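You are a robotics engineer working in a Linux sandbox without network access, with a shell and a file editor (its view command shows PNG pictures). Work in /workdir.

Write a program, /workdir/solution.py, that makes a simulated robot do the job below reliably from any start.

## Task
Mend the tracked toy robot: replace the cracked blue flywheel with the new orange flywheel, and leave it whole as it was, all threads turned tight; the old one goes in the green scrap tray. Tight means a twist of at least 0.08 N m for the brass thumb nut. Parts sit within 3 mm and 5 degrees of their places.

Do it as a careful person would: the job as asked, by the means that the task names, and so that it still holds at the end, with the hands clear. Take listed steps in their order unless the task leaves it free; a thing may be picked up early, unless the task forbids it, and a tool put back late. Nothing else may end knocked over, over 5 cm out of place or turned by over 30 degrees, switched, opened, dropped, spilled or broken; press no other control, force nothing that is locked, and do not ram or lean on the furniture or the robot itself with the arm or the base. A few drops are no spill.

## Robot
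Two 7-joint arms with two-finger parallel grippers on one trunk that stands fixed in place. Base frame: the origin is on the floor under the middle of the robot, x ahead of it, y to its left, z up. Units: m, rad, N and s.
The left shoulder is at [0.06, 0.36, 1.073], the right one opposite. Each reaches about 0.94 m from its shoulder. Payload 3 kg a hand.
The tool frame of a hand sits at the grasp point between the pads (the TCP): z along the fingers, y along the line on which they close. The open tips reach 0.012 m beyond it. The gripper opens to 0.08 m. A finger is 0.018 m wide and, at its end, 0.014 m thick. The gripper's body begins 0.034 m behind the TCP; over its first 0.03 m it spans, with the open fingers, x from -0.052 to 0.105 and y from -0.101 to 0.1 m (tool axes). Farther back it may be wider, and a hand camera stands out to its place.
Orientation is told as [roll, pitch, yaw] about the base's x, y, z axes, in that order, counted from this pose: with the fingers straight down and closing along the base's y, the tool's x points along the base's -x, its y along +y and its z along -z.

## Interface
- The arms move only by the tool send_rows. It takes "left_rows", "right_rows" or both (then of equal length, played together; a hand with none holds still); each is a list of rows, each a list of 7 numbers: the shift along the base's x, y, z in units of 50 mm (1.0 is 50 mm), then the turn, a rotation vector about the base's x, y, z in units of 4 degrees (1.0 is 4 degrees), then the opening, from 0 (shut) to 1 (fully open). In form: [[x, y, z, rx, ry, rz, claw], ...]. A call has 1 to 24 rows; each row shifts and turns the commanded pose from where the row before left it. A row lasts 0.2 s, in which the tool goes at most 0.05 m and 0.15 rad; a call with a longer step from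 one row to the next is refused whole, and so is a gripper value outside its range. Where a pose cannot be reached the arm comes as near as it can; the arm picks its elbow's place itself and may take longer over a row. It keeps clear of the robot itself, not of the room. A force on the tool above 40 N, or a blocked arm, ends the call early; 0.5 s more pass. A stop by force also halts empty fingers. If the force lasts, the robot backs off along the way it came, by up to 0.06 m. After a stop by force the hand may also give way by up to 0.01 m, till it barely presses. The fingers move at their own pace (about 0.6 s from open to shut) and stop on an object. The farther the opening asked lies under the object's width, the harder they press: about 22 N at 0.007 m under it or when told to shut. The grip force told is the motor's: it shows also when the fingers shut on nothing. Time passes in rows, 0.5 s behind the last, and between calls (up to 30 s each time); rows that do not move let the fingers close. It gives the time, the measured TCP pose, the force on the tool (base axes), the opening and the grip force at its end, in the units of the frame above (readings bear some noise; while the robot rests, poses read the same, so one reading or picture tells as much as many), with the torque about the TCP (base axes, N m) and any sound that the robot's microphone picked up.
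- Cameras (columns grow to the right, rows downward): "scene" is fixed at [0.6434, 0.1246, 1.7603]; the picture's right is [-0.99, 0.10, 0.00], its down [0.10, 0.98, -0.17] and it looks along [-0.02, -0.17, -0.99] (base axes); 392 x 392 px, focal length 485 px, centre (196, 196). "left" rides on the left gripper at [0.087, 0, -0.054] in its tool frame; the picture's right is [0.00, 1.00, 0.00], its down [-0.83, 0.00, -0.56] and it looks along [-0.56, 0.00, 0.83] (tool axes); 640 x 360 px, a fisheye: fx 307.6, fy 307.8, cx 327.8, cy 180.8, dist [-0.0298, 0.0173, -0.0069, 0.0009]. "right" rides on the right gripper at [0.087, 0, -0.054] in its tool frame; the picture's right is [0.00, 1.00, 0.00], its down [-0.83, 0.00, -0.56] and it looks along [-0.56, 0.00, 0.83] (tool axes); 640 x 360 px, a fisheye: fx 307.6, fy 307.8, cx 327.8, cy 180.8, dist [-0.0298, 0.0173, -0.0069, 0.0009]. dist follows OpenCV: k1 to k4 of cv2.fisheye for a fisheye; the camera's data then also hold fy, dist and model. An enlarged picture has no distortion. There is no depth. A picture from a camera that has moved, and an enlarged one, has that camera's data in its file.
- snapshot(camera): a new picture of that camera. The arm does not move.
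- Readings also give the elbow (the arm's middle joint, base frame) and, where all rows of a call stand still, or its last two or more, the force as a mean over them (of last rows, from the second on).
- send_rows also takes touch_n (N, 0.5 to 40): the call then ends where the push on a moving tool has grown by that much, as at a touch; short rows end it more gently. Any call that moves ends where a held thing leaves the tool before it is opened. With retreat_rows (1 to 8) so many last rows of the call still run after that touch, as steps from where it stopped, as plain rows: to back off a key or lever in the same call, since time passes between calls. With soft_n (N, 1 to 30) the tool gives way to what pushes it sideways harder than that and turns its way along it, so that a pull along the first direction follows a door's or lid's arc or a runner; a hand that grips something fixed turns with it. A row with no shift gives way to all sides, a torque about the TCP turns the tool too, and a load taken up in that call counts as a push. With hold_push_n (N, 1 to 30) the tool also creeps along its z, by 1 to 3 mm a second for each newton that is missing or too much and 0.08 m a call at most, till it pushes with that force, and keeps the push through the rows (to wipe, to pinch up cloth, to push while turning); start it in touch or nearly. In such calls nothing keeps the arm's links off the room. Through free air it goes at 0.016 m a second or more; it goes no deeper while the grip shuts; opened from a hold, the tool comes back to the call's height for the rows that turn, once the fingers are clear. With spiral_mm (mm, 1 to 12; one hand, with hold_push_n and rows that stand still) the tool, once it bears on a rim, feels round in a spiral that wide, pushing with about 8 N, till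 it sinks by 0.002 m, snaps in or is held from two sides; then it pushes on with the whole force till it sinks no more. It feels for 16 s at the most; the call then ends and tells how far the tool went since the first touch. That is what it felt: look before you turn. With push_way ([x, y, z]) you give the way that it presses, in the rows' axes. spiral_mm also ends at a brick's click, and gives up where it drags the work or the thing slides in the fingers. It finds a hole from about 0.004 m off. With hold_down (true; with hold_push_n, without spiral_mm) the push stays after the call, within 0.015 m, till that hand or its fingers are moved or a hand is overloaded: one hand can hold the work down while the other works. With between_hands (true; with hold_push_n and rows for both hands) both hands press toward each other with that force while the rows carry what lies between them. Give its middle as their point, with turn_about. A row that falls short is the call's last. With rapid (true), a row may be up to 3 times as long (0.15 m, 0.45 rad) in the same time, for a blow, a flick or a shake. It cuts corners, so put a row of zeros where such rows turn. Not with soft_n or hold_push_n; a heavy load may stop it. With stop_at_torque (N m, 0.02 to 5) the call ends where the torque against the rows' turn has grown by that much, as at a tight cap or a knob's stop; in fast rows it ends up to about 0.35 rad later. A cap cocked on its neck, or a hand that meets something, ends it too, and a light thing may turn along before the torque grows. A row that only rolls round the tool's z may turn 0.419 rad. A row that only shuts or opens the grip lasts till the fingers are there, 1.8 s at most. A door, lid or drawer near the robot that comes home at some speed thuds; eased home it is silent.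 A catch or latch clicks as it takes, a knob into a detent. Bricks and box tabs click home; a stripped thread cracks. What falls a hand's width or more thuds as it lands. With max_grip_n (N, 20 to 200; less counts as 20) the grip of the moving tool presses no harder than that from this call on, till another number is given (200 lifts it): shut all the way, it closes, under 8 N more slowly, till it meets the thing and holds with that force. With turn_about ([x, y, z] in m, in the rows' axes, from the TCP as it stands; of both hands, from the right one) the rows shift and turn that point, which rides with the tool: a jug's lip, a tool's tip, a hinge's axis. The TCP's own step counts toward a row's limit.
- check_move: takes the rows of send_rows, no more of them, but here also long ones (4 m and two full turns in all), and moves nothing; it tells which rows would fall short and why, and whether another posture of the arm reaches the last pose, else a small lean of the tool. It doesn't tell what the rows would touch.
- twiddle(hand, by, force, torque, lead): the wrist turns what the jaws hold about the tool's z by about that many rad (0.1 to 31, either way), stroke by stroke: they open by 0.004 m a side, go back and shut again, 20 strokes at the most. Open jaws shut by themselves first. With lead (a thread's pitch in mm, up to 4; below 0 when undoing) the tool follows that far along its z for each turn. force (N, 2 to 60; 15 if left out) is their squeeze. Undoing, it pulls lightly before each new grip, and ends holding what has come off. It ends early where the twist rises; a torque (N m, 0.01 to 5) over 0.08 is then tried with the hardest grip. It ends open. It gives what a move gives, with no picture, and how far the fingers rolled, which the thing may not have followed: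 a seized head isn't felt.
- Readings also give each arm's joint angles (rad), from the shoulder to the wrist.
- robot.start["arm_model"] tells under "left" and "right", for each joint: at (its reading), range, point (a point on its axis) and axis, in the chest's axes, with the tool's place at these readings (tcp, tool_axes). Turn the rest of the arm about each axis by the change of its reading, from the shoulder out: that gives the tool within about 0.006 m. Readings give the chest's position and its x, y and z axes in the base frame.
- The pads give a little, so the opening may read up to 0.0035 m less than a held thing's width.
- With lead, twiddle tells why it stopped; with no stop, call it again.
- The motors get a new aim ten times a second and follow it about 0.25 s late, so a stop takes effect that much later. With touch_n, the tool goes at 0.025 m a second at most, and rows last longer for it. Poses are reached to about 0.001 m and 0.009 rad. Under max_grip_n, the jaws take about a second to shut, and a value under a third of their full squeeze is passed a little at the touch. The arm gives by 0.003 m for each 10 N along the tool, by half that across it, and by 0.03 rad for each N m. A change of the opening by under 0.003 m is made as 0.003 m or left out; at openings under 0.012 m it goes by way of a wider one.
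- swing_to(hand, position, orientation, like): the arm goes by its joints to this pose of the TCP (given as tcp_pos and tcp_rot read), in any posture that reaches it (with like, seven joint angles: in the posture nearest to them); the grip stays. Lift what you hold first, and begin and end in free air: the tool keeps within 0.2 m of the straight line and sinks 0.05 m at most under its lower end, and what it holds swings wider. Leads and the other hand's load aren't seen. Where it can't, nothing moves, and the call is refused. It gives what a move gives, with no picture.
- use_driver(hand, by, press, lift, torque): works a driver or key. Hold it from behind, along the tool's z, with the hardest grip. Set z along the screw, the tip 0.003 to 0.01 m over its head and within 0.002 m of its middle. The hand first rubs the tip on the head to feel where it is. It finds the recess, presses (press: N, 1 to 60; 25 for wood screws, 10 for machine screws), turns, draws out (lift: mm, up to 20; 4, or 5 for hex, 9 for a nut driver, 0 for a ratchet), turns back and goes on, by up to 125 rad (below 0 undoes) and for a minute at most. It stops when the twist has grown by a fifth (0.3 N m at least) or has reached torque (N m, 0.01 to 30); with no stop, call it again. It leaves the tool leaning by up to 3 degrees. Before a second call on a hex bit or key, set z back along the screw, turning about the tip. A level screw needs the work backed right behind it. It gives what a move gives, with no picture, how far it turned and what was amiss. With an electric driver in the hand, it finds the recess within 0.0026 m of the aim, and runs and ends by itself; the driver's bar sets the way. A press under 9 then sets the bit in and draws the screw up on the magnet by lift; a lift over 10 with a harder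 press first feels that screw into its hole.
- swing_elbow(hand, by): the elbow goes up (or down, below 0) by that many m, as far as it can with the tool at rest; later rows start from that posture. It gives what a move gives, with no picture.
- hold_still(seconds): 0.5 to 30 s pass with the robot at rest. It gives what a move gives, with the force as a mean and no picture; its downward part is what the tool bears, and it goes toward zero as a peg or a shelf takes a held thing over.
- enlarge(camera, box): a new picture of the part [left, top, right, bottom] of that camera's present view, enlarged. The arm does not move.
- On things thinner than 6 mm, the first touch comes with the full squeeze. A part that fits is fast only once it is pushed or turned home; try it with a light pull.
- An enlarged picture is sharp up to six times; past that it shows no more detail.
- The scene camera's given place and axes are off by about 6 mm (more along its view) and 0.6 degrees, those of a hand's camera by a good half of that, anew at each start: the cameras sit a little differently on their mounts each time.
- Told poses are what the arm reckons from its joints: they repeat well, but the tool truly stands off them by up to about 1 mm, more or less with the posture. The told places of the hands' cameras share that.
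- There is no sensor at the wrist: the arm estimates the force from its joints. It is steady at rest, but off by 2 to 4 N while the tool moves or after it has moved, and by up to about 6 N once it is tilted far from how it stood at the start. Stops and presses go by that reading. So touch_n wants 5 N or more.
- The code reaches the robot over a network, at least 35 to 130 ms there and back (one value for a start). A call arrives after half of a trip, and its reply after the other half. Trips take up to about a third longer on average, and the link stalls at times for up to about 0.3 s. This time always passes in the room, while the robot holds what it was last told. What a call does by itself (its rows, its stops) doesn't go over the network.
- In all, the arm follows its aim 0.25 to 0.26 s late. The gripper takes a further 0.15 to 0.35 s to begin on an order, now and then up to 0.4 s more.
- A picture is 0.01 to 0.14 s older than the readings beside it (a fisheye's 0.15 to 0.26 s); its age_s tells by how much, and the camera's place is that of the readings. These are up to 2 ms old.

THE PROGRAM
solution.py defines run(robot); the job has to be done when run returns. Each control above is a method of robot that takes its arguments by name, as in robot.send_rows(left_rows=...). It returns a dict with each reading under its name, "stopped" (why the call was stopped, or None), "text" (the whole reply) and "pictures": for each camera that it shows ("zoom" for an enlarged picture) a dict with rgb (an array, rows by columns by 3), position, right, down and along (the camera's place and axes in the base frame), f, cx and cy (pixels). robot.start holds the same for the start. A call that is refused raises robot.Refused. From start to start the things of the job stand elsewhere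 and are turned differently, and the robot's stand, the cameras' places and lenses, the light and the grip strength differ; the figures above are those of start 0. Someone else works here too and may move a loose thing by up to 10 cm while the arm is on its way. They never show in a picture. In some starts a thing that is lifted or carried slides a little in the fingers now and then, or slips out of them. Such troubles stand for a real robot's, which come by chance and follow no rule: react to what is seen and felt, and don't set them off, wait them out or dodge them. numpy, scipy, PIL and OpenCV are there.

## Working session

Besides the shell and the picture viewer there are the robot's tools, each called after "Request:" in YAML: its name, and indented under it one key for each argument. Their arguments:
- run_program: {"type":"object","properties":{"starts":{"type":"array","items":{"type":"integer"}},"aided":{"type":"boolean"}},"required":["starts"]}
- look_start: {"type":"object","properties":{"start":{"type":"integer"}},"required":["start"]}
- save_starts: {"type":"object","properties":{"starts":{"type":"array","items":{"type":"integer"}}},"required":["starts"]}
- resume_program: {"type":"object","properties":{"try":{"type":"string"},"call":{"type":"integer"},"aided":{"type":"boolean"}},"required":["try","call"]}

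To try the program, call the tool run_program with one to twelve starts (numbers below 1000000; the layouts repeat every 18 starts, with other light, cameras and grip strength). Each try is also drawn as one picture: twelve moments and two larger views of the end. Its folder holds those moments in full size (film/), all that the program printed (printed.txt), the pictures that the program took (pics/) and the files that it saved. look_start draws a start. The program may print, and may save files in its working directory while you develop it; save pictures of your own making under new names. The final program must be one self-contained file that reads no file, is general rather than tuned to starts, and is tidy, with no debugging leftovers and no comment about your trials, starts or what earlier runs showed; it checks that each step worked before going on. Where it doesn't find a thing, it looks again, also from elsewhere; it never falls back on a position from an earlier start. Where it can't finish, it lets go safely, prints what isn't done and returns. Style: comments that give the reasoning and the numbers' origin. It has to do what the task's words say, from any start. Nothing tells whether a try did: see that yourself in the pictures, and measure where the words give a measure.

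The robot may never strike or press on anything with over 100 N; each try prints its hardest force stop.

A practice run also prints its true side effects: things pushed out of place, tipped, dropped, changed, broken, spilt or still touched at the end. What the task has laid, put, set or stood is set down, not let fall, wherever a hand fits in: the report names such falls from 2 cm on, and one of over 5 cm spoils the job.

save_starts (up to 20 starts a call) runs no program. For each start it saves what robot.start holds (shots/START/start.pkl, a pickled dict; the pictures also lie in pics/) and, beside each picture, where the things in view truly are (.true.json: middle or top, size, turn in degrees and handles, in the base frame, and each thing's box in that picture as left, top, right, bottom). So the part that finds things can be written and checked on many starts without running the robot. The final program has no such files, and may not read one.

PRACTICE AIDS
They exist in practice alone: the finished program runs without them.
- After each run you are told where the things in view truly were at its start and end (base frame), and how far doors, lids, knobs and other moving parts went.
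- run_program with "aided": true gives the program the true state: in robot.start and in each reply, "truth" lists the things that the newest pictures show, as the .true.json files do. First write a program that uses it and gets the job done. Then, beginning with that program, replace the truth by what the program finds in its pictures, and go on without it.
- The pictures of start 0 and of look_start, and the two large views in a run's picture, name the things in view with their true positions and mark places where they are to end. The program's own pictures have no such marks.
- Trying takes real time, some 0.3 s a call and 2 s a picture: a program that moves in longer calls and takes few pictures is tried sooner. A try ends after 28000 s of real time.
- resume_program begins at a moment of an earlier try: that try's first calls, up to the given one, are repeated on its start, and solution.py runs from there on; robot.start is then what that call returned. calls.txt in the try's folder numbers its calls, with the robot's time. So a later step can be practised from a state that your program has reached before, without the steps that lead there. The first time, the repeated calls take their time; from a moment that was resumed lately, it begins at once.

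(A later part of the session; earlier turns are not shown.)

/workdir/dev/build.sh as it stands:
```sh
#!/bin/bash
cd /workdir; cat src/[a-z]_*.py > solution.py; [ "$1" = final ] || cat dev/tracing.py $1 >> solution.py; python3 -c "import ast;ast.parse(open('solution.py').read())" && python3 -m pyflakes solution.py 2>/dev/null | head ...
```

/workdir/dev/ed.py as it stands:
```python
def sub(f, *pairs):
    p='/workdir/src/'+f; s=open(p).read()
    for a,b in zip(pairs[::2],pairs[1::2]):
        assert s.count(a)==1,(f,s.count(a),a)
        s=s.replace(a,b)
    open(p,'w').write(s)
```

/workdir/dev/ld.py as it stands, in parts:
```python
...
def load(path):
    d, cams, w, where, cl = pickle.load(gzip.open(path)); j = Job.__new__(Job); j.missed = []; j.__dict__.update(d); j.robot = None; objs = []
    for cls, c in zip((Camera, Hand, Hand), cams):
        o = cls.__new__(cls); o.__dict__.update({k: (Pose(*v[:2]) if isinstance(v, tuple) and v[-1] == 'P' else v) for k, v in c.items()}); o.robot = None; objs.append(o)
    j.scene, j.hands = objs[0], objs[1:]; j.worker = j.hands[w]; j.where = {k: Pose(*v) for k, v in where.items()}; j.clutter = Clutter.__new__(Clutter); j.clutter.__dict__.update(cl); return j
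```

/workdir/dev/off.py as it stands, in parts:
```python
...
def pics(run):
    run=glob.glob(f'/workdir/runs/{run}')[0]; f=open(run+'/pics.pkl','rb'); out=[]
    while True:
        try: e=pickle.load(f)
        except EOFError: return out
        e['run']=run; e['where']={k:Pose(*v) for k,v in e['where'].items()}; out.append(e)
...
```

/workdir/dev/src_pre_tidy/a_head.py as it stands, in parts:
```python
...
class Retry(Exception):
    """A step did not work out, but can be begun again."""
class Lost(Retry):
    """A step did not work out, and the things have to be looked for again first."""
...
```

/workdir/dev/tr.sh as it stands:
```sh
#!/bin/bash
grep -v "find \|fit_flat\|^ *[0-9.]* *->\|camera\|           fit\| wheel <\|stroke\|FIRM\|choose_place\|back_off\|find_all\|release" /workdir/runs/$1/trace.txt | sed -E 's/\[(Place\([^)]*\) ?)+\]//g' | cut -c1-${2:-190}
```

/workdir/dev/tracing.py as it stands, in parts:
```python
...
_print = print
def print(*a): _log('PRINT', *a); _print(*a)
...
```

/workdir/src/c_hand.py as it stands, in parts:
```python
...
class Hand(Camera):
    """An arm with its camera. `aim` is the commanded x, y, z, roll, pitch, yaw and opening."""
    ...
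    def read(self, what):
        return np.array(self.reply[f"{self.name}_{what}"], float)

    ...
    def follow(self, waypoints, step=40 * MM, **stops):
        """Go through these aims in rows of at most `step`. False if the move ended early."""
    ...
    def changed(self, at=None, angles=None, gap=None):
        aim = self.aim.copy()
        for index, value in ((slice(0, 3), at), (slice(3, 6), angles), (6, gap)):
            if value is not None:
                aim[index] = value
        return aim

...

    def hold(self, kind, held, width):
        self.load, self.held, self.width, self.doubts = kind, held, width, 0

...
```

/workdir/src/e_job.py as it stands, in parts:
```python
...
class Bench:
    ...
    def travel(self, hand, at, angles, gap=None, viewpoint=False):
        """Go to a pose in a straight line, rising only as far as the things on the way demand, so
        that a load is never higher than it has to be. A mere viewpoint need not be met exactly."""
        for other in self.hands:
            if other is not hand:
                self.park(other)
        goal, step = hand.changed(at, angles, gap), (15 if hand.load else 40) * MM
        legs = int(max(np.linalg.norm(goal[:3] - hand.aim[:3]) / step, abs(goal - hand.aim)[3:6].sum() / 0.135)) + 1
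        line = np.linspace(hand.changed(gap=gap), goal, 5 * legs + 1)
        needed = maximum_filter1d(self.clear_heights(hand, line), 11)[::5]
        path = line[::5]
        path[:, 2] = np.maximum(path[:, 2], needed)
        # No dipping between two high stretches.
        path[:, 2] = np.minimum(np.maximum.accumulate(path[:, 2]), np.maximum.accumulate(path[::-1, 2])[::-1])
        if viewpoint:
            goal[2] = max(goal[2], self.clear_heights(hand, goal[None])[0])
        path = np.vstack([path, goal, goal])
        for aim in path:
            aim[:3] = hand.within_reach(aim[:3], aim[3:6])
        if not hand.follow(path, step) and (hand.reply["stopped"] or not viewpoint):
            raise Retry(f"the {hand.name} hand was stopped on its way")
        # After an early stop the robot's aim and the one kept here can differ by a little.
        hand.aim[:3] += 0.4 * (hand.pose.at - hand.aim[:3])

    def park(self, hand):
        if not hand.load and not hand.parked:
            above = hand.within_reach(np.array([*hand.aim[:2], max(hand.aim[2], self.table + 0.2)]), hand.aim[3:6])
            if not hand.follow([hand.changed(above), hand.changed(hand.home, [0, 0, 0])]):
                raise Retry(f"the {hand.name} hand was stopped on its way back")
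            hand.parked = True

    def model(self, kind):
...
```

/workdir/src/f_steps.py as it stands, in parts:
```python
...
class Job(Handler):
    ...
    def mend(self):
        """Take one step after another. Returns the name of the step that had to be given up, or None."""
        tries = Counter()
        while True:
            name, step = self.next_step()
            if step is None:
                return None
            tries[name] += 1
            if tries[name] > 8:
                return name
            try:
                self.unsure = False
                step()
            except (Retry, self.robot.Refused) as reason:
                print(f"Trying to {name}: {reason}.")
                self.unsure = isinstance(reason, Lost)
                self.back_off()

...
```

```bash
cd /workdir; grep -n "SHORT" runs/057_start184/trace.txt | head -3 | cut -c1-1500; dev/tr.sh 057_start184 260 | sed -n 50,76p; cat dev/tracing.py; cat dev/drop.sh
```

```text
141: 481.1       STOP right SHORT time_s: 481.1 left_tcp_pos: [0.3999, 0.4189, 1.1029] left_tcp_rot: [-0.003, 0.005, -0.007] left_force: [0.8, 0.6, 0.4] left_moment: [0.02, 0.13, 0.0] left_finger_gap: 0.0317 left_grasp_force: 0.1 left_joint angles: [0.326, -0.731, -0.428, 2.595, -0.291, 1.25, 0.089] left_elbow: [-0.0759, 0.4419, 1.358] right_tcp_pos: [0.7555, -0.0655, 0.8774] right_tcp_rot: [0.002, 0.0, -3.121] right_force:  goal [ 0.7664 -0.0546  0.8772  0.      0.      3.2581  0.08  ] at [ 0.7555 -0.0655  0.8774] F [1.6 1.2 0.9] gap 0.0796
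151: 485.5       STOP right SHORT time_s: 485.5 left_tcp_pos: [0.3997, 0.4191, 1.1029] left_tcp_rot: [-0.003, 0.005, -0.007] left_force: [0.7, 0.5, 0.3] left_moment: [0.06, 0.04, 0.01] left_finger_gap: 0.0317 left_grasp_force: 0.0 left_joint angles: [0.326, -0.733, -0.428, 2.595, -0.291, 1.251, 0.089] left_elbow: [-0.0759, 0.4419, 1.358] right_tcp_pos: [0.7566, -0.067, 0.8775] right_tcp_rot: [0.005, -0.007, 3.126] right_forc goal [ 0.7658 -0.0563  0.8609  0.     -0.25    1.5764  0.038 ] at [ 0.7566 -0.067   0.8775] F [ 1.9 -0.1  0.7] gap 0.0376
157: 488.4       STOP right SHORT time_s: 488.4 left_tcp_pos: [0.3998, 0.4191, 1.1028] left_tcp_rot: [-0.003, 0.005, -0.007] left_force: [0.8, 0.5, 0.5] left_moment: [0.11, 0.13, 0.01] left_finger_gap: 0.0317 left_grasp_force: 0.0 left_joint angles: [0.326, -0.733, -0.428, 2.595, -0.291, 1.25, 0.089] left_elbow: [-0.0759, 0.4419, 1.358] right_tcp_pos: [0.7573, -0.0682, 0.9064] right_tcp_rot: [0.002, 0.0, 3.126] right_force:  goal [ 0.7658 -0.0558  0.8772  0.      0.      3.2569  0.08  ] at [ 0.7573 -0.0682  0.9064] F [ 0.7  0.3 -0.4] gap 0.0801
 419.4     TUMBLED pic25 nut <[0.7608, -0.0653, 0.798] yaw -4.7 tilt 177.9 s 0.89> 0.8s
 419.4 STATE 83
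 419.4 set_aside nut
 419.4   take nut 
 419.4     look_closely nut
 431.2       fit pic28 nut <[0.761, -0.0658, 0.8005] yaw -4.3 tilt 179.8 s 0.93> off [-0.0, -1.0, 0.5]
 431.2     choose_grip nut  -> None
 431.2   extend_map right nut
 452.9   choose_grip nut  -> None
 452.9   draw_clear nut
 462.9     STOP right stopped in row 15 (right hand): the force on the tool changed by as much as goal [ 0.7596 -0.0577  0.8198  0.     -0.      1.7453  0.    ] at [ 0.7601 -0.0566  0.8265] F [2.  0.  1.4] gap 0.0
 466.0 PRINT    - there was no way to take the thumb nut where it lay.
 471.8     fit pic36 nut <[0.766, -0.0552, 0.7974] yaw -5.2 tilt 177.6 s 0.88> off [5.0, 10.6, -3.0]
 471.8     TUMBLED pic36 nut <[0.766, -0.0551, 0.7975] yaw -5.2 tilt 177.6 s 0.88> 0.8s
 471.8 set_aside nut
 471.8   take nut 
 471.8     look_closely nut
 481.1       STOP right SHORT time_s: 481.1 left_tcp_pos: [0.3999, 0.4189, 1.1029] left_tcp_rot: [-0.003, 0.005, -0.007] left_force: [0.8, 0.6, 0.4] left_moment: [0.02, 0.13, 0.0] left_finger_gap: 0.0317 left_grasp_force: 0.1 left_joint angles: [0.326, -0.731,
 481.1       fit pic39 nut <[0.7658, -0.0558, 0.7987] yaw -4.7 tilt 179.4 s 0.85> off [-0.6, -1.2, -1.3]
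 481.1       TUMBLED pic39 nut <[0.7658, -0.0558, 0.7987] yaw 115.3 tilt 179.4 s 0.87> 2.4s
 481.1     choose_grip nut  -> Grip(right lean -0.25 yaw 1.58 w 0.024)
 481.1     close_on nut Grip(right lean -0.25 yaw 1.58 w 0.024)
 485.5       STOP right SHORT time_s: 485.5 left_tcp_pos: [0.3997, 0.4191, 1.1029] left_tcp_rot: [-0.003, 0.005, -0.007] left_force: [0.7, 0.5, 0.3] left_moment: [0.06, 0.04, 0.01] left_finger_gap: 0.0317 left_grasp_force: 0.0 left_joint angles: [0.326, -0.733
 485.5 PRINT    - the right hand was stopped on its way.
 486.9 set_aside nut
 486.9   take nut 
 486.9     look_closely nut


# ======================= development tracing (not part of the final program) =======================
import json as _json, pickle as _pickle, time as _time, traceback as _tb
_T = {'f': None, 'n': 0, 'job': None, 'depth': 0}
np.set_printoptions(precision=4, suppress=True, linewidth=200)
def _log(*a):
    j = _T['job']; t = max(float(h.reply['time_s']) for h in j.hands) if j else 0
    _T['f'].write(f"{t:6.1f} " + '  ' * _T['depth'] + ' '.join(str(x) for x in a) + '\n'); _T['f'].flush()
def _fmt(x):
    if isinstance(x, Pose): return f"<{np.round(x.at,4).tolist()} yaw {np.degrees(x.yaw):.1f} tilt {np.degrees(x.tilt):.1f} s {x.share:.2f}>"
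    if isinstance(x, Camera): return x.name
    if isinstance(x, View): return f"pic{getattr(x,'n','')}"
    if isinstance(x, Grip): return f"Grip({x.hand.name} lean {np.arcsin(x.held.axes[0,2]):.2f} yaw {x.yaw:.2f} w {x.width:.3f})"
    if isinstance(x, Place): return f"Place({np.round(x.top,3).tolist()})"
    if isinstance(x, (list, tuple)): return '[' + ' '.join(_fmt(y) for y in x[:3 if x and not isinstance(x[0], float) else 30]) + ']'
    if isinstance(x, float): return f"{x:.4f}"
    if isinstance(x, np.ndarray): return str(np.round(x, 4).tolist())
    return str(x)[:40]
def _wrap(cls, name, enter=True):
    f = getattr(cls, name)
    def g(self, *a, **k):
        if enter: _log(name, *map(_fmt, a)); _T['depth'] += 1
        try: r = f(self, *a, **k)
        finally: _T['depth'] -= enter
        if not enter: _log(name, *map(_fmt, a[:2]), '->', _fmt(r))
        elif r is not None: _log('  ->', _fmt(r))
        return r
    setattr(cls, name, g)
for _n in 'survey find_all calibrate take close_on try_lifting_nut lay set_aside mount remove_nut scrap_old tighten align_wheel last_look back_off release find'.split(): _wrap(Job, _n)
for _n in 'choose_grip choose_place over_nut nut_rise lower_onto inspect_stud lug_error'.split(): _wrap(Job, _n, False)
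for _n in 'loosen straighten_toy spin turn_over extend_map look_closely draw_clear'.split(): _wrap(Job, _n)
_stroke = Job.stroke
def _s(self, start, turn, press):
    _T.update(stroking=True, st=[]); r = _stroke(self, start, turn, press); _T['stroking'] = False
    if abs(turn) < 0.5 or press < 0: _log(f'stroke {np.degrees(start):.0f} {np.degrees(turn):.0f} press {press*1000:.1f} F {r:.0f}', *_T['st'][:2])
    return r
Job.stroke = _s
_firm = Job.firm_strokes
def _fs(self, arc, way):
    for m, d in _firm(self, arc, way):
        _log(f'FIRM moved {m} dragged {np.degrees(d):.1f}'); yield m, d
Job.firm_strokes = _fs
def _wrapfit(name):
    f = globals()[name]
    def g(view, model, guess, *a, **k):
        r = f(view, model, guess, *a, **k)
        if k.get('lean') != 0.2: _log(name, _fmt(view), model.edges.__name__[:-6], _fmt(r), 'off', np.round((r.at - guess.at) * 1000, 1).tolist())
        return r
    globals()[name] = g
_wrapfit('fit'); _wrapfit('fit_flat')
_ft = fit_tumbled
def fit_tumbled(view, kind, *a):
    t = _time.time(); _T['depth'] += 3; r = _ft(view, kind, *a); _T['depth'] -= 3; _log('TUMBLED', _fmt(view), kind, _fmt(r), f'{_time.time()-t:.1f}s'); return r
_cc = correct_camera
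def correct_camera(s, level):
    r = _cc(s, level); _log('camera', np.round(r[0][:3] * 1000, 1), np.round(np.degrees(r[0][3:]), 2), r[1], f'misfit {r[2]:.1f}', level); return r
def _wrappic(name):
    f = getattr(Camera, name)
    def g(self, *a):
        v = f(self, *a)
        if v is None: _log('not in view'); return v
        _T['n'] += 1; v.n = _T['n']; cv2.imwrite(f'p{v.n:03d}.png', v.rgb[..., ::-1]); j = _T['job']
        e = dict(n=v.n, camera=self.name, how=name, cam={k: x for k, x in v.picture.items() if k != 'rgb'}, fix=v.fix, where={k: (p.at, p.axes) for k, p in j.where.items()}, table=j.table,
                 read={k: x for k, x in getattr(self,'reply',{}).items() if k.startswith(self.name)})
        with open('pics.pkl', 'ab') as o: _pickle.dump(e, o)
        return v
    setattr(Camera, name, g)
_wrappic('wide'); _wrappic('close')
_follow = Hand.follow
def _f(self, w, *a, **k):
    r = _follow(self, w, *a, **k)
    tr = {t['name']: t for t in self.reply.get('truth', []) if 'centre' in t}
    if tr and _T.get('stroking'):
        n, t = tr.get('brass thumb nut'), tr.get('tracked toy robot')
        if n and t: _T['st'].append(f"[n{wrap(n['yaw']-t['yaw'],360):.0f} t{t['yaw']:.0f} M{self.read('moment')[2]:.2f}]")
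    if not r: _log('STOP', self.name, str(self.reply['stopped'] or 'SHORT ' + self.reply['text'][:400].replace(chr(10), ' '))[:75 if self.reply['stopped'] else 400], 'goal', np.array(w)[-1], 'at', self.pose.at, 'F', self.read('force'), 'gap', self.read('finger_gap'))
    return r
Hand.follow = _f
_carve = Clutter.carve
def _c(self, view, where, table):
    _carve(self, view, where, table); t = Terrain(self, where, table).heights
    cv2.imwrite('map.png', cv2.applyColorMap((np.sqrt(t / 0.2) * 255).clip(0, 255).astype(np.uint8), cv2.COLORMAP_TURBO)[::-1])
Clutter.carve = _c
_init = Job.__init__
def _i(self, robot): _init(self, robot); _T['job'] = self
Job.__init__ = _i
_print = print
def print(*a): _log('PRINT', *a); _print(*a)
class _Rb:
    def __init__(s, r): s.r, s.calls = r, 0; s.start, s.Refused = r.start, r.Refused
    def __getattr__(s, k):
        f = getattr(s.r, k)
        def g(**a): s.calls += 1; s.last = f(**a); return s.last
        return g
def _dump(j):
    d = {k: v for k, v in j.__dict__.items() if k not in ('robot', 'scene', 'hands', 'worker', 'where', 'clutter', 'missed')}
    def cam(c): return {k: ((v.at, v.axes, 'P') if isinstance(v, Pose) else v) for k, v in c.__dict__.items() if k != 'robot'}
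    for c in j.hands: c.reply = {k: v for k, v in c.reply.items() if k != 'pictures'}
    import gzip; _pickle.dump((d, [cam(c) for c in (j.scene, *j.hands)], j.hands.index(j.worker), {k: (p.at, p.axes) for k, p in j.where.items()}, j.clutter.__dict__), gzip.open(f'state{j.robot.calls}.pkl', 'wb', 1)); _log('STATE', j.robot.calls)
def _load(robot, path):
    import gzip; d, cams, w, where, cl = _pickle.load(gzip.open(path)); j = Job.__new__(Job); j.missed = []; j.__dict__.update(d); j.robot = robot; objs = []
    for cls, c in zip((Camera, Hand, Hand), cams):
        o = cls.__new__(cls); o.__dict__.update({k: (Pose(*v[:2]) if isinstance(v, tuple) and v[-1] == 'P' else v) for k, v in c.items()}); o.robot = robot; objs.append(o)
    j.scene, j.hands = objs[0], objs[1:]; j.worker = j.hands[w]; j.where = {k: Pose(*v) for k, v in where.items()}; j.clutter = Clutter.__new__(Clutter); j.clutter.__dict__.update(cl); _T['job'] = j; return j
_ns = Job.next_step
def _n2(self):
    if self.worker and self.worker.calibrated and not self.unsure: _dump(self)
    return _ns(self)
Job.next_step = _n2
_run = run
def run(robot):
    _T.update(f=open('trace.txt', 'w'), n=0, depth=0, job=None); t0 = _time.time()
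    try: _run(_Rb(robot))
    except Exception: print(_tb.format_exc()[-900:])
    _log('END pictures', _T['n'], 'real', round(_time.time() - t0))
#!/bin/bash
# drop.sh run call kind "list of argument tuples"
cd /workdir; cat dev/xbase2.py dev/xbase3.py > dev/x.py; cat >> dev/x.py <<F
def _run(robot):
    j = _load(robot, '/workdir/runs/$1/state$2.pkl')
    if not _level(j, '$3'): return
    for a in $4:
        _dropat(j, '$3', *a)
        if not _level(j, '$3'): break
F
dev/build.sh dev/x.py
```

```bash
cd /workdir; sed -n 256,353p src/f_steps.py; awk '$0 ~ /47[0-9]\.[0-9]|48[0-9]\.[0-9]/' runs/057_start184/calls.txt | cut -c1-300 | head -30; python3 - <<'E'
import pickle
f=open('runs/057_start184/pics.pkl','rb')
while True:
    try: e=pickle.load(f)
    except EOFError: break
    if e['camera']=='right' and e['n']>26: print(e['n'], e['read']['right_tcp_pos'], e['read']['right_tcp_rot'], e['read']['right_joint angles'])
s=pickle.load(open('shots/0/start.pkl','rb'))
for j in s['arm_model']['right']['joints'] if 'joints' in s['arm_model']['right'] else [s['arm_model']['right']]: print(j)
E
```

```text
        """Each way to rest the shut fingertips on a point, with a score for each yaw. Their edge
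        is enough where their middle cannot get, and a leaning hand has only its lowest edge."""
        for hand, pitch, y in product(self.hands, LEANS, (0, -11 * MM, 11 * MM)):
            for x in [-PAD * np.sign(pitch)] if pitch else (0, -8 * MM, 8 * MM):
                touch = Pose([x, y, TIP], tool_axes([0, pitch, 0]).T)
                cost = abs(pitch) + 120 * np.hypot(x, y) + 0.5 * (not hand.calibrated)
                yield hand, touch, rate(hand, touch, top, STEPS, 0, terrain) - cost

    def draw_clear(self, kind):
        """Where the fingers do not fit round a part, rest their shut tips on it and draw it into the open."""
        terrain, corners = self.terrain(kind), np.vstack(solids(kind, self.where[kind]))
        top = corners[corners[:, 2] > corners[:, 2].max() - 2 * MM].mean(0)
        touches = sorted(self.touches(top, terrain), key=lambda way: way[2].max())[-12:]
        best, choice = -np.inf, None
        for (hand, touch, scores), (shift, merit) in product(touches, self.drags(kind)):
            scores = merit + scores + sum(rate(hand, touch, top + k * shift, STEPS, 0, terrain) for k in (0.5, 1)) / 4
            if scores.max() > best:
                best, choice = scores.max(), (hand, shift, *levelling(touch, top, STEPS[scores.argmax()]))
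        if choice:
            hand, shift, at, angles = choice
            self.travel(hand, at + 15 * MM * UP, angles, gap=0)
            if not hand.rise(-22 * MM, step=1.5 * MM, touch_n=TOUCH):
                hand.rise(-2.5 * MM)    # about 8 N, by the arm's give
                hand.move(hand.aim[:3] + shift - 1.5 * MM * UP, step=4 * MM)
            self.fallen.add(kind)

    def make_room(self, kind):
        """There is no grip for the part. If more views do not show one, change how the things lie."""
        self.extend_map(min(self.hands, key=lambda hand: apart(hand.shoulder, self.where[kind].at)), kind)
        if self.choose_grip(kind, self.spots(kind)):
            return
        if self.in_tray(kind):
            if kind != "old" and self.in_tray("old"):
                self.set_aside("old")
        elif lowest(kind, self.where[kind]) < self.table + 3 * MM:      # anything loose under it would slide along
            self.draw_clear(kind)

    def set_aside(self, kind):
        """Lay a part level on a free place on the table."""
        spots = self.spots(kind)
        hand = self.take(kind, spots)
        if hand is None:
            self.make_room(kind)
            raise Lost(f"there was no way to take the {NAME[kind]} where it lay")
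        if kind == "nut" and hand.pose.carry(hand.held).inverted:
            self.turn_over(hand)
        self.lay(self.carrier(), spots)

    def inspect_stud(self, hand):
        """Measure the stud's tip, past the load. A wheel on the stud gives its distance more exactly."""
        toy, stack = self.where["toy"], self.stack()
        view = hand.close(toy.at - 12 * MM * UP, 32 * MM)
        if view:
            view.block(np.vstack(solids(hand.load, hand.pose.carry(hand.held))))
            wheel = stack and self.measure(view, stack[0], self.where[stack[0]], 10 * MM, 6 * MM)
            if wheel:
                self.note(stack[0], wheel)
                tip = refine(view, STUD.covered([(0, 24, -21, -11)]), upright(wheel.at - WHEEL_TOP * UP),
                             [1 * MM, 1 * MM, 0.05 * MM, 0.002, 0.002, 0.001], (1, 0.6, 0.3, 0.2))
            else:
                tip = fit(view, STUD, upright(toy.at), 10 * MM, 4 * MM, lean=0.01)
            if tip.share > FOUND and abs(tip.at[2] - toy.at[2]) < 4 * MM:
                self.where["toy"] = upright([*tip.at[:2], toy.at[2]], toy.yaw)
                return tip.at
        raise Lost("the stud is not where it was")

    def inspect_heading(self, hand):
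        toy = self.where["toy"]
        seen = self.measure(hand.wide(), "toy", toy, 3 * MM, 0)
        if seen:
            self.where["toy"] = upright(toy.at, seen.yaw)
        return seen is not None

    def mount(self, kind, lugs=None):
        """Put a part on the stud; `lugs` is a wheel's yaw on the toy. If no grip suits both ends of
        the way, the part is first laid where a better one can be had."""
        def seat():
            return [Place(self.seat(kind), 0, None if lugs is None else self.where["toy"].yaw + lugs)]

        hand = self.take(kind, seat())
        # The bore forgives about 1 mm. After a miss, measure anew and try a little to each side.
        for aside in 0.8 * MM * np.array([[0, 0, 0], [0, 0, 0], [1, 0, 0], [-1, 0, 0], [0, 1, 0], [0, -1, 0]]):
            choice = hand and self.choose_place(hand, seat())
            if not choice:
                self.set_aside(kind)
                return
            # From this high the camera sees the stud past the part.
            view_point = self.where["toy"].at + (36 * MM if kind == "nut" else 55 * MM) * UP
            self.travel(hand, *levelling(hand.held, view_point, choice[1]))
            tip = self.inspect_stud(hand)
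            part, yaw = self.inspect_load(hand), hand.aim[5]
            if lugs is not None:
                self.inspect_heading(hand)
                yaw += np.clip(wrap(seat()[0].yaw - part.yaw, TURN / 2), -0.2, 0.2)
            hand.settle(*levelling(hand.held, tip + aside + (HEIGHT[kind] + 3 * MM) * UP, yaw))
            hand.rise(-7.5 * MM, step=2 * MM)
            if self.inspect_load(hand).at[2] < tip[2] + HEIGHT[kind] - 2.5 * MM:
                self.lower_onto(hand, self.seat(kind) + THREAD * (kind == "nut") * UP)
266 471.8 s send_rows
267 471.9 s snapshot
268 472.0 s enlarge
269 472.3 s enlarge
270 472.6 s enlarge
271 473.6 s enlarge
272 473.7 s enlarge
273 480.1 s send_rows
274 481.1 s send_rows
275 481.3 s enlarge
276 485.5 s send_rows
277 486.9 s send_rows
278 488.4 s send_rows
279 488.5 s enlarge
28 [0.7616, -0.0632, 0.8649] [0.002, 0.003, -2.433] [0.606, 0.948, -0.314, 1.185, 0.293, 1.047, -3.58]
29 [0.7422, 0.0151, 1.0209] [0.005, 0.0, -1.348] [0.899, 1.073, -0.962, 0.805, 0.806, 1.534, 1.613]
30 [0.6813, -0.0784, 1.0216] [0.0, 0.0, 0.183] [1.169, 0.684, -0.981, 1.538, 0.59, 1.239, -0.087]
31 [0.7712, -0.1448, 1.0211] [-0.002, 0.002, 1.716] [0.707, 0.784, -0.653, 1.178, 0.456, 1.321, -1.627]
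32 [0.7895, -0.0767, 1.0213] [0.002, 0.0, -3.032] [0.536, 0.962, -0.379, 0.754, 0.309, 1.464, -2.974]
39 [0.7555, -0.0655, 0.8774] [0.002, 0.0, -3.121] [2.855, -1.499, -1.641, 1.152, -1.478, 1.538, -2.3]
40 [0.7573, -0.0682, 0.9064] [0.002, 0.0, 3.126] [2.855, -1.466, -1.614, 1.141, -1.459, 1.576, -2.272]
41 [0.7584, -0.0707, 0.9195] [-0.005, -0.005, 3.1] [2.855, -1.45, -1.604, 1.129, -1.44, 1.59, -2.257]
42 [0.7589, -0.0714, 0.9143] [-0.005, -0.004, 3.086] [2.854, -1.456, -1.611, 1.133, -1.442, 1.581, -2.243]
43 [0.7593, -0.072, 0.9099] [-0.005, -0.004, 3.067] [2.852, -1.459, -1.616, 1.134, -1.443, 1.574, -2.225]
44 [0.7608, -0.0741, 0.9204] [-0.012, -0.008, 3.049] [2.852, -1.447, -1.609, 1.122, -1.428, 1.587, -2.217]
{'at': [0.08116, -0.39026, 0.07976, 2.32879, 0.03229, 1.20218, 0.14277], 'range': [[-2.86234, 2.86234], [-1.72788, 1.72788], [-2.86234, 2.86234], [0.10472, 3.03687], [-2.86234, 2.86234], [-0.57596, 3.12414], [-3.64774, 2.07694]], 'point': [[0.06, -0.36, 0.0], [0.06, -0.36, 0.0], [-0.0598, -0.3697, 0.2922], [0.0155, -0.357, 0.3235], [0.399, -0.299, 0.2621], [0.399, -0.299, 0.2621], [0.4861, -0.2864, 0.1551]], 'axis': [[0.0, 0.0, 1.0], [-0.0811, 0.9967, 0.0], [-0.3792, -0.0308, 0.9248], [-0.1543, 0.9876, -0.0303], [0.9233, 0.1332, -0.3603], [-0.1429, 0.9897, -0.0002], [0.0001, -0.0002, -1.0]], 'slides': [False, False, False, False, False, False, False], 'tcp': [0.4861, -0.2864, 0.0551], 'tool_axes': [[-1.0, -0.0006, -0.0001], [-0.0006, 1.0, -0.0002], [0.0001, -0.0002, -1.0]]}
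```

```bash
cd /workdir; python3 - <<'E'
import pickle,glob,numpy as np
np.set_printoptions(precision=2,suppress=True,linewidth=200)
for p in sorted(glob.glob('runs/0[2-5]*/pics.pkl')):
    f=open(p,'rb'); Q={'left':[],'right':[]}
    while True:
        try: e=pickle.load(f)
        except EOFError: break
        c=e['camera']
        if c in Q and f'{c}_joint angles' in e.get('read',{}): Q[c].append(e['read'][f'{c}_joint angles'])
    out=[]
    for c in Q:
        if Q[c]:
            q=np.array(Q[c]); 
            if abs(q[:,0]).max()>1.5 or abs(q[:,2]).max()>1.5: out.append(f"{c} q1 {q[:,0].min():.2f}..{q[:,0].max():.2f} q2 {q[:,1].min():.2f} q3 {q[:,2].min():.2f}..{q[:,2].max():.2f}")
    if out: print(p[5:-9], *out)
E
ls runs | wc -l; sed -n 255,275p runs/057_start184/calls.txt
```

```text
024_start0 right q1 -2.48..0.42 q2 -1.35 q3 0.15..2.31
027_start1 left q1 -1.31..0.83 q2 -0.07 q3 -0.40..1.69
036_start9060 left q1 -2.17..0.88 q2 -0.79 q3 -0.50..2.55
038_start2053 left q1 -2.50..0.62 q2 -1.19 q3 -0.21..2.49
040_start2053 left q1 -2.35..0.13 q2 -1.17 q3 0.67..2.72
041_start2053 left q1 -2.35..0.77 q2 -1.55 q3 -0.59..2.69
047_start184 left q1 0.67..1.77 q2 0.25 q3 -1.55..-0.47 right q1 -2.21..-0.24 q2 -0.70 q3 0.68..2.44
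052_start184 left q1 -2.52..0.74 q2 -1.20 q3 -0.52..2.46
055_start184 right q1 0.10..2.87 q2 -1.32 q3 -2.07..0.37
057_start184 right q1 0.05..2.85 q2 -1.50 q3 -1.64..0.36
111
255 445.2 s send_rows
256 445.3 s snapshot
257 449.1 s send_rows
258 449.2 s snapshot
259 452.9 s send_rows
260 453.1 s snapshot
261 459.3 s send_rows
262 462.9 s send_rows
263 463.7 s send_rows
264 466.0 s send_rows
265 467.4 s send_rows
266 471.8 s send_rows
267 471.9 s snapshot
268 472.0 s enlarge
269 472.3 s enlarge
270 472.6 s enlarge
271 473.6 s enlarge
272 473.7 s enlarge
273 480.1 s send_rows
274 481.1 s send_rows
275 481.3 s enlarge
```

```bash
cd /workdir; cat > dev/x.py <<'E'
def _run(robot):
    def show(tag, r): _print(tag, r['time_s'], r['right_tcp_pos'], r['right_tcp_rot'], r['right_joint angles'], r['right_elbow'], r.get('stopped'))
    r = robot.start; show('home', r)
    h = Hand.__new__(Hand); h.robot = robot; h.name = 'right'; h.reply = r
    h.aim = np.array([*r['right_tcp_pos'], *r['right_tcp_rot'], 0.08]); home = h.aim.copy()
    r = robot.swing_elbow(hand='right', by=0.3); show('elbow', r); _print(r['text'][-300:])
    def trip(goal):
        line = np.linspace(h.aim, goal, 25)
        for k in range(4, 25, 4):
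            h.follow(line[k-3:k+1]); show('  go', h.reply)
        h.follow([home]); show('back', h.reply)
    trip([0.766, -0.055, 1.0, 0, 0, 3.25, 0.08])
    trip([0.766, -0.055, 1.0, 0, 0, -1.3, 0.08])
    r = robot.swing_to(hand='right', position=home[:3].tolist(), orientation=[0, 0, 0], like=[-0.17, -0.7, 0, 2.6, 0, 1.25, -0.17]); show('swing', r); _print(r['text'][-300:])
    h.reply = r
    trip([0.766, -0.055, 1.0, 0, 0, 3.25, 0.08])
E
dev/build.sh dev/x.py
```

```text
2057 solution.py
```

Request:
resume_program:
  try: "057_start184"
  call: 266

```text
start 184: the program ran to its end; ended at 516 s after 23 calls; force stops 0; side effects: none; picture: runs/058_start184/film.png
truly, at the start (base frame, m): tracked toy robot middle [0.717, 0.019, 0.833], turned -132.0 degrees; orange flywheel middle [0.799, 0.185, 0.805], turned -160.0 degrees; brass thumb nut middle [0.72, 0.022, 0.863], turned -132.0 degrees; cracked blue flywheel middle [0.72, 0.022, 0.851], turned -132.0 degrees; green scrap tray top [0.74, -0.13, 0.804], turned -87.0 degrees; green scrap tray middle [0.74, -0.13, 0.813], turned -87.0 degrees
truly, at the end (base frame, m): tracked toy robot middle [0.718, 0.017, 0.833], turned -118.0 degrees; orange flywheel middle [0.72, 0.021, 0.851], turned -121.0 degrees; brass thumb nut middle [0.766, -0.055, 0.807], turned -177.0 degrees; cracked blue flywheel middle [0.74, -0.13, 0.809], turned -118.0 degrees; green scrap tray top [0.74, -0.131, 0.804], turned -87.0 degrees
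truly, parts that move: red score dial turns from 0 (shut) to 200 (open) degrees: 0 at the start, 0 to 0 on the way, 0 at the end; blue score dial turns from 0 (shut) to 200 (open) degrees: 0 at the start, 0 to 0 on the way, 0 at the end
-0.003, 0.0] [0.058, -0.684, -0.202, 2.609, -0.134, 1.206, -0.052] [-0.076, -0.3838, 1.369] None
  go 489.2 [0.4606, -0.3594, 1.086] [0.002, -0.003, -0.222] [0.087, -0.466, -0.079, 2.505, -0.038, 1.098, 0.257] [-0.0081, -0.3722, 1.3919] None
  go 490.9 [0.5224, -0.2984, 1.0691] [0.0, 0.0, -0.435] [0.106, -0.237, 0.026, 2.34, 0.007, 1.04, 0.562] [0.065, -0.3571, 1.4] None
  go 492.4 [0.5833, -0.2387, 1.0522] [-0.002, 0.0, -0.649] [0.133, -0.01, 0.094, 2.133, 0.0, 1.023, 0.878] [0.1369, -0.342, 1.39] None
  go 494.0 [0.6447, -0.1781, 1.0356] [-0.002, 0.002, -0.862] [0.188, 0.225, 0.12, 1.869, -0.03, 1.051, 1.183] [0.206, -0.3221, 1.3631] None
  go 495.4 [0.7054, -0.1179, 1.0189] [-0.005, -0.002, -1.084] [0.276, 0.485, 0.105, 1.527, -0.056, 1.138, 1.475] [0.2691, -0.2921, 1.314] None
  go 496.9 [0.7669, -0.058, 1.0022] [-0.011, 0.0, -1.299] [0.367, 0.843, 0.068, 0.972, -0.051, 1.34, 1.721] [0.329, -0.251, 1.2219] None
back 500.6 [0.3998, -0.4211, 1.1028] [0.003, 0.0, 0.0] [0.038, -0.679, -0.19, 2.606, -0.122, 1.208, -0.066] [-0.0751, -0.3811, 1.3701] None
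swing 501.8 [0.3991, -0.4189, 1.1008] [0.003, 0.0, 0.0] [-0.187, -0.668, 0.01, 2.615, 0.01, 1.197, -0.182] [-0.0689, -0.335, 1.372] None
1.7, 0.4]
right_moment: [0.18, 0.13, -0.08]
right_finger_gap: 0.0796
right_grasp_force: 0.0
right_joint angles: [-0.187, -0.668, 0.01, 2.615, 0.01, 1.197, -0.182]
right_elbow: [-0.0689, -0.335, 1.372]
chest position: [-0.0, -0.0, 1.073]
chest axes: [[1.0, 0.0, 0.0], [0.0, 1.0, 0.0], [0.0, 0.0, 1.0]]
  go 503.2 [0.4603, -0.3575, 1.0848] [-0.002, 0.004, 0.548] [-0.009, -0.461, 0.014, 2.503, 0.003, 1.101, -0.545] [-0.007, -0.358, 1.3929] None
  go 504.6 [0.5217, -0.298, 1.0678] [0.0, 0.002, 1.085] [0.12, -0.237, 0.014, 2.342, 0.002, 1.038, -0.955] [0.066, -0.3582, 1.3999] None
  go 506.1 [0.5827, -0.2372, 1.0516] [-0.006, -0.004, 1.629] [0.194, -0.014, 0.035, 2.14, 0.003, 1.011, -1.401] [0.1361, -0.342, 1.3897] None
  go 507.5 [0.644, -0.1764, 1.0336] [-0.003, 0.002, 2.173] [0.218, 0.223, 0.094, 1.878, -0.024, 1.038, -1.852] [0.2049, -0.3201, 1.3629] None
  go 508.9 [0.7055, -0.1163, 1.0174] [-0.003, 0.002, 2.716] [0.218, 0.487, 0.175, 1.534, -0.089, 1.126, -2.304] [0.2712, -0.298, 1.3142] None
  go 510.5 [0.7665, -0.0556, 1.0007] [-0.004, -0.002, -3.028] [0.264, 0.843, 0.251, 0.998, -0.188, 1.321, -2.775] [0.334, -0.265, 1.224] None
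back 515.9 [0.3987, -0.4187, 1.1014] [-0.002, -0.002, -0.004] [-0.194, -0.674, 0.019, 2.616, 0.01, 1.196, -0.18] [-0.0698, -0.3331, 1.3717] None
```

```bash
cd /workdir; head -20 runs/058_start184/printed.txt; python3 - <<'E'
import pickle,glob
for p in sorted(glob.glob('shots/*/start.pkl'))[:20]:
    s=pickle.load(open(p,'rb')); print(p, s['left_joint angles'], s['right_joint angles'], s['chest position'], s['left_tcp_pos'], s['right_tcp_pos'])
print(s['arm_model']['left']['range'], s['arm_model']['left']['axis'][0])
E
```

```text
home 471.8 [0.3992, -0.4186, 1.1012] [0.009, 0.0, -0.003] [0.651, -0.881, -0.679, 2.585, -0.511, 1.342, 0.305] [-0.0699, -0.524, 1.324] None
elbow 473.4 [0.3996, -0.4199, 1.1034] [0.005, 0.001, -0.004] [0.045, -0.679, -0.194, 2.606, -0.124, 1.211, -0.059] [-0.0739, -0.3819, 1.3698] None
_force: 32.0
right_joint angles: [0.045, -0.679, -0.194, 2.606, -0.124, 1.211, -0.059]
right_elbow: [-0.0739, -0.3819, 1.3698]
right hand out of reach, approached as far as the arm can: row 1
chest position: [-0.0, 0.0001, 1.073]
chest axes: [[1.0, 0.0, 0.0], [0.0, 1.0, -0.0001], [0.0, 0.0001, 1.0]]
  go 474.8 [0.4608, -0.3594, 1.086] [-0.002, 0.003, 0.541] [0.239, -0.471, -0.215, 2.498, -0.112, 1.112, -0.445] [-0.0051, -0.3941, 1.391] None
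  go 476.3 [0.5224, -0.2992, 1.0695] [0.0, 0.003, 1.084] [0.386, -0.244, -0.241, 2.337, -0.07, 1.045, -0.899] [0.0691, -0.378, 1.3992] None
  go 477.7 [0.5839, -0.2386, 1.0525] [0.002, 0.002, 1.628] [0.461, -0.009, -0.232, 2.129, -0.003, 1.025, -1.396] [0.138, -0.3429, 1.3899] None
  go 479.3 [0.6441, -0.1777, 1.0354] [-0.004, -0.002, 2.167] [0.459, 0.223, -0.169, 1.876, 0.047, 1.042, -1.897] [0.2001, -0.3061, 1.3629] None
  go 480.7 [0.7059, -0.1175, 1.0188] [-0.005, -0.002, 2.71] [0.412, 0.482, -0.066, 1.532, 0.038, 1.127, -2.374] [0.263, -0.2769, 1.3149] None
  go 482.3 [0.767, -0.0566, 1.0012] [-0.005, 0.002, -3.03] [0.38, 0.826, 0.042, 1.005, -0.028, 1.307, -2.836] [0.3261, -0.25, 1.227] None
back 487.8 [0.4, -0.4202, 1.1028] [0.0, -0.003, 0.0] [0.058, -0.684, -0.202, 2.609, -0.134, 1.206, -0.052] [-0.076, -0.3838, 1.369] None
  go 489.2 [0.4606, -0.3594, 1.086] [0.002, -0.003, -0.222] [0.087, -0.466, -0.079, 2.505, -0.038, 1.098, 0.257] [-0.0081, -0.3722, 1.3919] None
  go 490.9 [0.5224, -0.2984, 1.0691] [0.0, 0.0, -0.435] [0.106, -0.237, 0.026, 2.34, 0.007, 1.04, 0.562] [0.065, -0.3571, 1.4] None
  go 492.4 [0.5833, -0.2387, 1.0522] [-0.002, 0.0, -0.649] [0.133, -0.01, 0.094, 2.133, 0.0, 1.023, 0.878] [0.1369, -0.342, 1.39] None
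  go 494.0 [0.6447, -0.1781, 1.0356] [-0.002, 0.002, -0.862] [0.188, 0.225, 0.12, 1.869, -0.03, 1.051, 1.183] [0.206, -0.3221, 1.3631] None
  go 495.4 [0.7054, -0.1179, 1.0189] [-0.005, -0.002, -1.084] [0.276, 0.485, 0.105, 1.527, -0.056, 1.138, 1.475] [0.2691, -0.2921, 1.314] None
shots/0/start.pkl [0.227, -0.021, 0.093, 2.07, 0.002, 1.091, 0.316] [0.082, -0.391, 0.08, 2.328, 0.033, 1.203, 0.143] [-0.0, 0.0001, 1.0728] [0.5758, 0.19, 1.0803] [0.486, -0.2865, 1.1281]
shots/1/start.pkl [0.12, -0.11, 0.106, 1.977, 0.012, 1.272, 0.223] [0.101, -0.284, 0.14, 2.227, 0.042, 1.197, 0.22] [0.0001, -0.0001, 1.0728] [0.5728, 0.2382, 1.1554] [0.512, -0.2424, 1.1284]
shots/10/start.pkl [0.138, -0.241, 0.117, 2.243, 0.03, 1.138, 0.237] [0.037, -0.077, -0.007, 2.084, 0.0, 1.134, 0.031] [0.0, -0.0001, 1.0731] [0.5202, 0.2364, 1.1061] [0.5887, -0.3443, 1.0998]
shots/11/start.pkl [0.07, -0.183, -0.051, 2.128, -0.01, 1.197, 0.023] [0.358, -0.072, 0.086, 2.028, 0.007, 1.187, 0.44] [0.0001, -0.0001, 1.0729] [0.5591, 0.3522, 1.1282] [0.5421, -0.1297, 1.1196]
shots/12/start.pkl [0.23, -0.195, 0.094, 2.323, 0.023, 1.014, 0.309] [0.099, -0.356, 0.093, 2.395, 0.035, 1.101, 0.169] [-0.0001, 0.0001, 1.0729] [0.5115, 0.2067, 1.0583] [0.4872, -0.2741, 1.0909]
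shots/13/start.pkl [0.209, 0.106, 0.11, 1.89, -0.012, 1.147, 0.325] [0.166, -0.204, 0.119, 2.334, 0.028, 1.009, 0.267] [-0.0, 0.0, 1.073] [0.6185, 0.1781, 1.0885] [0.5149, -0.2252, 1.0578]
shots/14/start.pkl [0.131, -0.257, 0.101, 2.339, 0.028, 1.058, 0.215] [0.269, -0.08, 0.091, 1.998, 0.007, 1.222, 0.356] [-0.0002, -0.0001, 1.0731] [0.5108, 0.2509, 1.0767] [0.5598, -0.1709, 1.1335]
shots/15/start.pkl [0.141, 0.033, 0.101, 1.913, -0.003, 1.197, 0.243] [0.134, 0.159, 0.084, 1.833, -0.012, 1.152, 0.223] [0.0002, -0.0, 1.0729] [0.6116, 0.2243, 1.1153] [0.6497, -0.2324, 1.084]
shots/16/start.pkl [0.098, -0.244, 0.101, 2.302, 0.028, 1.082, 0.182] [0.283, -0.002, 0.061, 2.108, 0.003, 1.03, 0.347] [-0.0, -0.0002, 1.0729] [0.5204, 0.2643, 1.0855] [0.5712, -0.1766, 1.0573]
shots/17/start.pkl [0.18, -0.356, 0.143, 2.337, 0.054, 1.157, 0.291] [0.169, 0.099, 0.086, 1.773, -0.009, 1.271, 0.257] [0.0, -0.0, 1.0731] [0.4767, 0.2141, 1.1119] [0.6338, -0.2132, 1.1372]
shots/2/start.pkl [0.117, -0.468, 0.152, 2.321, 0.072, 1.285, 0.232] [0.297, 0.068, 0.086, 2.011, -0.007, 1.063, 0.387] [0.0, -0.0001, 1.0729] [0.4547, 0.2391, 1.1552] [0.5871, -0.1494, 1.0611]
shots/3/start.pkl [0.199, -0.061, 0.094, 2.183, 0.007, 1.019, 0.29] [0.117, -0.218, 0.122, 2.227, 0.03, 1.131, 0.223] [0.0, -0.0, 1.0731] [0.5585, 0.2078, 1.0549] [0.5282, -0.2412, 1.104]
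shots/4/start.pkl [0.089, -0.335, 0.127, 2.426, 0.049, 1.047, 0.185] [0.314, -0.098, 0.093, 2.199, 0.01, 1.04, 0.4] [-0.0, -0.0, 1.073] [0.4859, 0.2625, 1.0706] [0.53, -0.1571, 1.0648]
shots/5/start.pkl [0.168, -0.056, 0.108, 2.075, 0.007, 1.122, 0.272] [0.14, -0.438, 0.124, 2.323, 0.054, 1.253, 0.236] [-0.0001, -0.0001, 1.0729] [0.5742, 0.2138, 1.0938] [0.464, -0.2424, 1.1454]
shots/6/start.pkl [0.037, -0.552, 0.003, 2.574, 0.002, 1.119, 0.038] [0.456, -0.052, 0.112, 1.918, 0.007, 1.276, 0.565] [0.0, -0.0001, 1.0729] [0.4339, 0.3449, 1.0848] [0.5192, -0.0659, 1.1532]
shots/7/start.pkl [0.138, -0.225, 0.126, 2.187, 0.03, 1.178, 0.248] [0.304, -0.199, 0.108, 2.351, 0.024, 0.988, 0.394] [-0.0001, 0.0001, 1.0732] [0.5271, 0.2295, 1.1222] [0.4929, -0.1697, 1.0499]
shots/8/start.pkl [0.155, -0.36, 0.157, 2.499, 0.066, 0.998, 0.267] [0.106, -0.01, 0.08, 1.89, 0.0, 1.262, 0.188] [0.0002, -0.0002, 1.073] [0.4614, 0.2269, 1.0517] [0.6083, -0.2564, 1.1449]
shots/9/start.pkl [-0.017, -0.201, 0.056, 2.117, 0.012, 1.223, 0.033] [0.34, -0.183, 0.094, 2.316, 0.023, 1.009, 0.424] [-0.0001, 0.0002, 1.0729] [0.5551, 0.3387, 1.139] [0.4948, -0.1562, 1.0558]
[[-2.86234, 2.86234], [-1.72788, 1.72788], [-2.86234, 2.86234], [0.10472, 3.03687], [-2.86234, 2.86234], [-0.57596, 3.12414], [-3.64774, 2.07694]] [0.0, 0.0, -1.0]
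```

```bash
cd /workdir; cat > dev/x.py <<'E'
def _run(robot):
    def show(tag, r): _print(tag, r['time_s'], r['right_tcp_pos'], r['right_tcp_rot'], r['right_joint angles'], r['right_elbow'], r.get('stopped'), [l for l in r['text'].split('\n') if 'right hand' in l])
    r = robot.start; show('stuck', r)
    h = Hand.__new__(Hand); h.robot = robot; h.name = 'right'; h.reply = r
    h.aim = np.array([*r['right_tcp_pos'], *r['right_tcp_rot'], 0.08]); home = np.array([0.4,-0.42,1.103,0,0,0,0.08])
    h.follow([h.changed([*h.aim[:2], 1.0]), home]); show('park', h.reply)
    h.follow([home]); show('park', h.reply)
    r = robot.swing_to(hand='right', position=home[:3].tolist(), orientation=[0, 0, 0], like=[0.314, -0.098, 0.093, 2.199, 0.01, 1.04, 0.4]); show('swing', r)
E
dev/build.sh dev/x.py
```

```text
2049 solution.py
```

Request:
resume_program:
  try: "057_start184"
  call: 278

```text
start 184: the program ran to its end; ended at 497 s after 3 calls; force stops 0; side effects: none; picture: runs/059_start184/film.png
truly, at the start (base frame, m): tracked toy robot middle [0.717, 0.019, 0.833], turned -132.0 degrees; orange flywheel middle [0.799, 0.185, 0.805], turned -160.0 degrees; brass thumb nut middle [0.72, 0.022, 0.863], turned -132.0 degrees; cracked blue flywheel middle [0.72, 0.022, 0.851], turned -132.0 degrees; green scrap tray top [0.74, -0.13, 0.804], turned -87.0 degrees; green scrap tray middle [0.74, -0.13, 0.813], turned -87.0 degrees
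truly, at the end (base frame, m): tracked toy robot middle [0.718, 0.017, 0.833], turned -118.0 degrees; orange flywheel middle [0.72, 0.021, 0.851], turned -121.0 degrees; brass thumb nut middle [0.766, -0.055, 0.807], turned -177.0 degrees; cracked blue flywheel middle [0.74, -0.13, 0.809], turned -118.0 degrees; green scrap tray top [0.74, -0.131, 0.804], turned -87.0 degrees
truly, parts that move: red score dial turns from 0 (shut) to 200 (open) degrees: 0 at the start, 0 to 0 on the way, 0 at the end; blue score dial turns from 0 (shut) to 200 (open) degrees: 0 at the start, 0 to 0 on the way, 0 at the end
stuck 488.4 [0.7572, -0.0684, 0.9064] [0.002, 0.0, 3.126] [2.855, -1.466, -1.614, 1.141, -1.459, 1.576, -2.272] [0.3851, -0.37, 1.102] None ['right hand out of reach, approached as far as the arm can: row 2 (row 2: joint 1 at its end (1 is at the shoulder); short by 0.025 m and 0.052 rad)']
park 489.2 [0.7583, -0.0712, 0.9266] [0.002, 0.0, 3.126] [2.857, -1.44, -1.6, 1.129, -1.442, 1.6, -2.281] [0.384, -0.369, 1.112] None ['right hand out of reach, approached as far as the arm can: row 1 (row 1: joint 1 at its end (1 is at the shoulder); short by 0.011 m and 0.0 rad)']
park 494.4 [0.399, -0.4203, 1.1039] [-0.005, -0.002, -0.007] [1.126, -1.299, -0.895, 2.522, -0.866, 1.702, 0.658] [-0.0069, -0.6497, 1.2081] None []
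swing 497.3 [0.3995, -0.4199, 1.103] [0.0, 0.0, 0.003] [-0.124, -0.668, -0.045, 2.608, -0.03, 1.203, -0.152] [-0.0699, -0.3481, 1.372] None []
```

```bash
cd /workdir; cat dev/ed.py; python3 - <<'E'
exec(open('dev/ed.py').read())
sub('src/e_job.py',
'''            raise Retry(f"the {hand.name} hand was stopped on its way")
''','''            raise Lost(f"the {hand.name} hand was stopped on its way")
''',
'''                raise Retry(f"the {hand.name} hand was stopped on its way back")
            hand.parked = True
''','''                raise Lost(f"the {hand.name} hand was stopped on its way back")
            hand.unwind()
            hand.parked = True
''')
sub('src/c_hand.py',
'''    def hold(self, kind, held, width):
''','''    def unwind(self):
        """The elbow wanders aside during the work, and reaching out like that can wind the shoulder
        to the end of its range. So, in free air, go back to a posture like the first."""
        if abs(self.read("joint angles")[2]) > 0.3:     # the upper arm's roll: 0 with the elbow on top
            with suppress(self.robot.Refused):
                self.reply = self.robot.swing_to(
                    hand=self.name, position=self.aim[:3].tolist(), orientation=self.aim[3:6].tolist(),
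                    like=list(self.robot.start[f"{self.name}_joint angles"]))

    def hold(self, kind, held, width):
''')
sub('src/f_steps.py','if tries[name] > 8:','if tries[name] > 12:')
E
cat dev/xbase2.py dev/xbase3.py; head -5 runs/057_start184/printed.txt
```

```text
def sub(f, *pairs):
    p='/workdir/src/'+f; s=open(p).read()
    for a,b in zip(pairs[::2],pairs[1::2]):
        assert s.count(a)==1,(f,s.count(a),a)
        s=s.replace(a,b)
    open(p,'w').write(s)
def _truth(j, kind):
    name = {'nut': 'brass thumb nut', 'new': 'orange flywheel', 'old': 'cracked blue flywheel'}[kind]
    t = [t for t in j.robot.snapshot(camera='scene').get('truth', []) if t['name'] == name and 'centre' in t]
    return t and (t[0]['centre'], t[0]['tilt'])
def _until(j, done, most=8):
    for _ in range(most):
        if not j.unsure and done(): return True
        name, step = ('again', j.look_again) if j.unsure else j.next_step()
        try: j.unsure = False; step()
        except (Retry, j.robot.Refused) as r:
            print(f'Trying to {name}: {r}.'); j.unsure = isinstance(r, Lost); j.back_off()
def _report(j, kind, label):
    w = j.where[kind]; _print(label, kind, 'truth', _truth(j, kind), 'seen', np.round(w.points(-HEIGHT[kind] / 2 * UP), 3), round(np.degrees(w.tilt)), flush=True)
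def _tr(j, kind):
    t = _truth(j, kind)
    return t and (np.round(j.where['toy'].relative(Pose(t[0])).at / MM).tolist(), t[1])
def _dropat(j, kind, off, ref='toy', height=None):
    spots = j.spots(kind); h = j.take(kind, spots)
    top = j.where[ref].points(np.array([*off, 0]) * MM)
    top[2] = j.table + STUD_TIP + HEIGHT[kind] + 8 * MM if height is None else j.table + height * MM
    p, a = levelling(h.held, top, h.aim[5])
    j.travel(h, p, a, viewpoint=True); h.move(gap=h.width + 0.012); j.back_off()
    _print(f'DROP {kind} {off} {height} true', _tr(j, kind), end=' ', flush=True); _log('DROP', off)
    if _tr(j, kind) and _tr(j, kind)[0][2] < -200: raise SystemError('floor or hidden')
    _until(j, lambda: True, 3)
    w = j.where[kind]; _print('seen', np.round(j.where['toy'].relative(Pose(w.points(-HEIGHT[kind] / 2 * UP))).at / MM).tolist(), round(np.degrees(w.tilt)), flush=True); _dump(j)
def _level(j, kind):
    done = lambda: kind in j.where and j.on_table(kind) and not j.where[kind].tumbled and kind not in j.fallen and j.choose_grip(kind, j.spots(kind))
    for _ in range(8):
        if not j.unsure and done(): break
        try:
            again, j.unsure = j.unsure, False
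            j.look_again() if again else j.remove_nut() if kind == 'nut' and j.on_stud('nut') else j.set_aside(kind)
        except (Retry, j.robot.Refused) as r:
            print(f'   - {r}.'); j.unsure = isinstance(r, Lost); j.back_off()
    _print('   ok' if done() else '   FAILED', _tr(j, kind), flush=True); _dump(j)
    return done()
   ok ([-111.0, -65.0, -59.0], 0)
The thumb nut has slipped out of the fingers.
DROP nut (12, 33) 45 true ([115.0, 73.0, -45.0], 180) seen [119.0, 73.0, -56.0] 180
   ok ([-69.0, -78.0, -59.0], 0)
The thumb nut has slipped out of the fingers.Traceback (most recent call last):
  File "<stdin>", line 2, in <module>
  File "<string>", line 2, in sub
FileNotFoundError: [Errno 2] No such file or directory: '/workdir/src/src/e_job.py'
```

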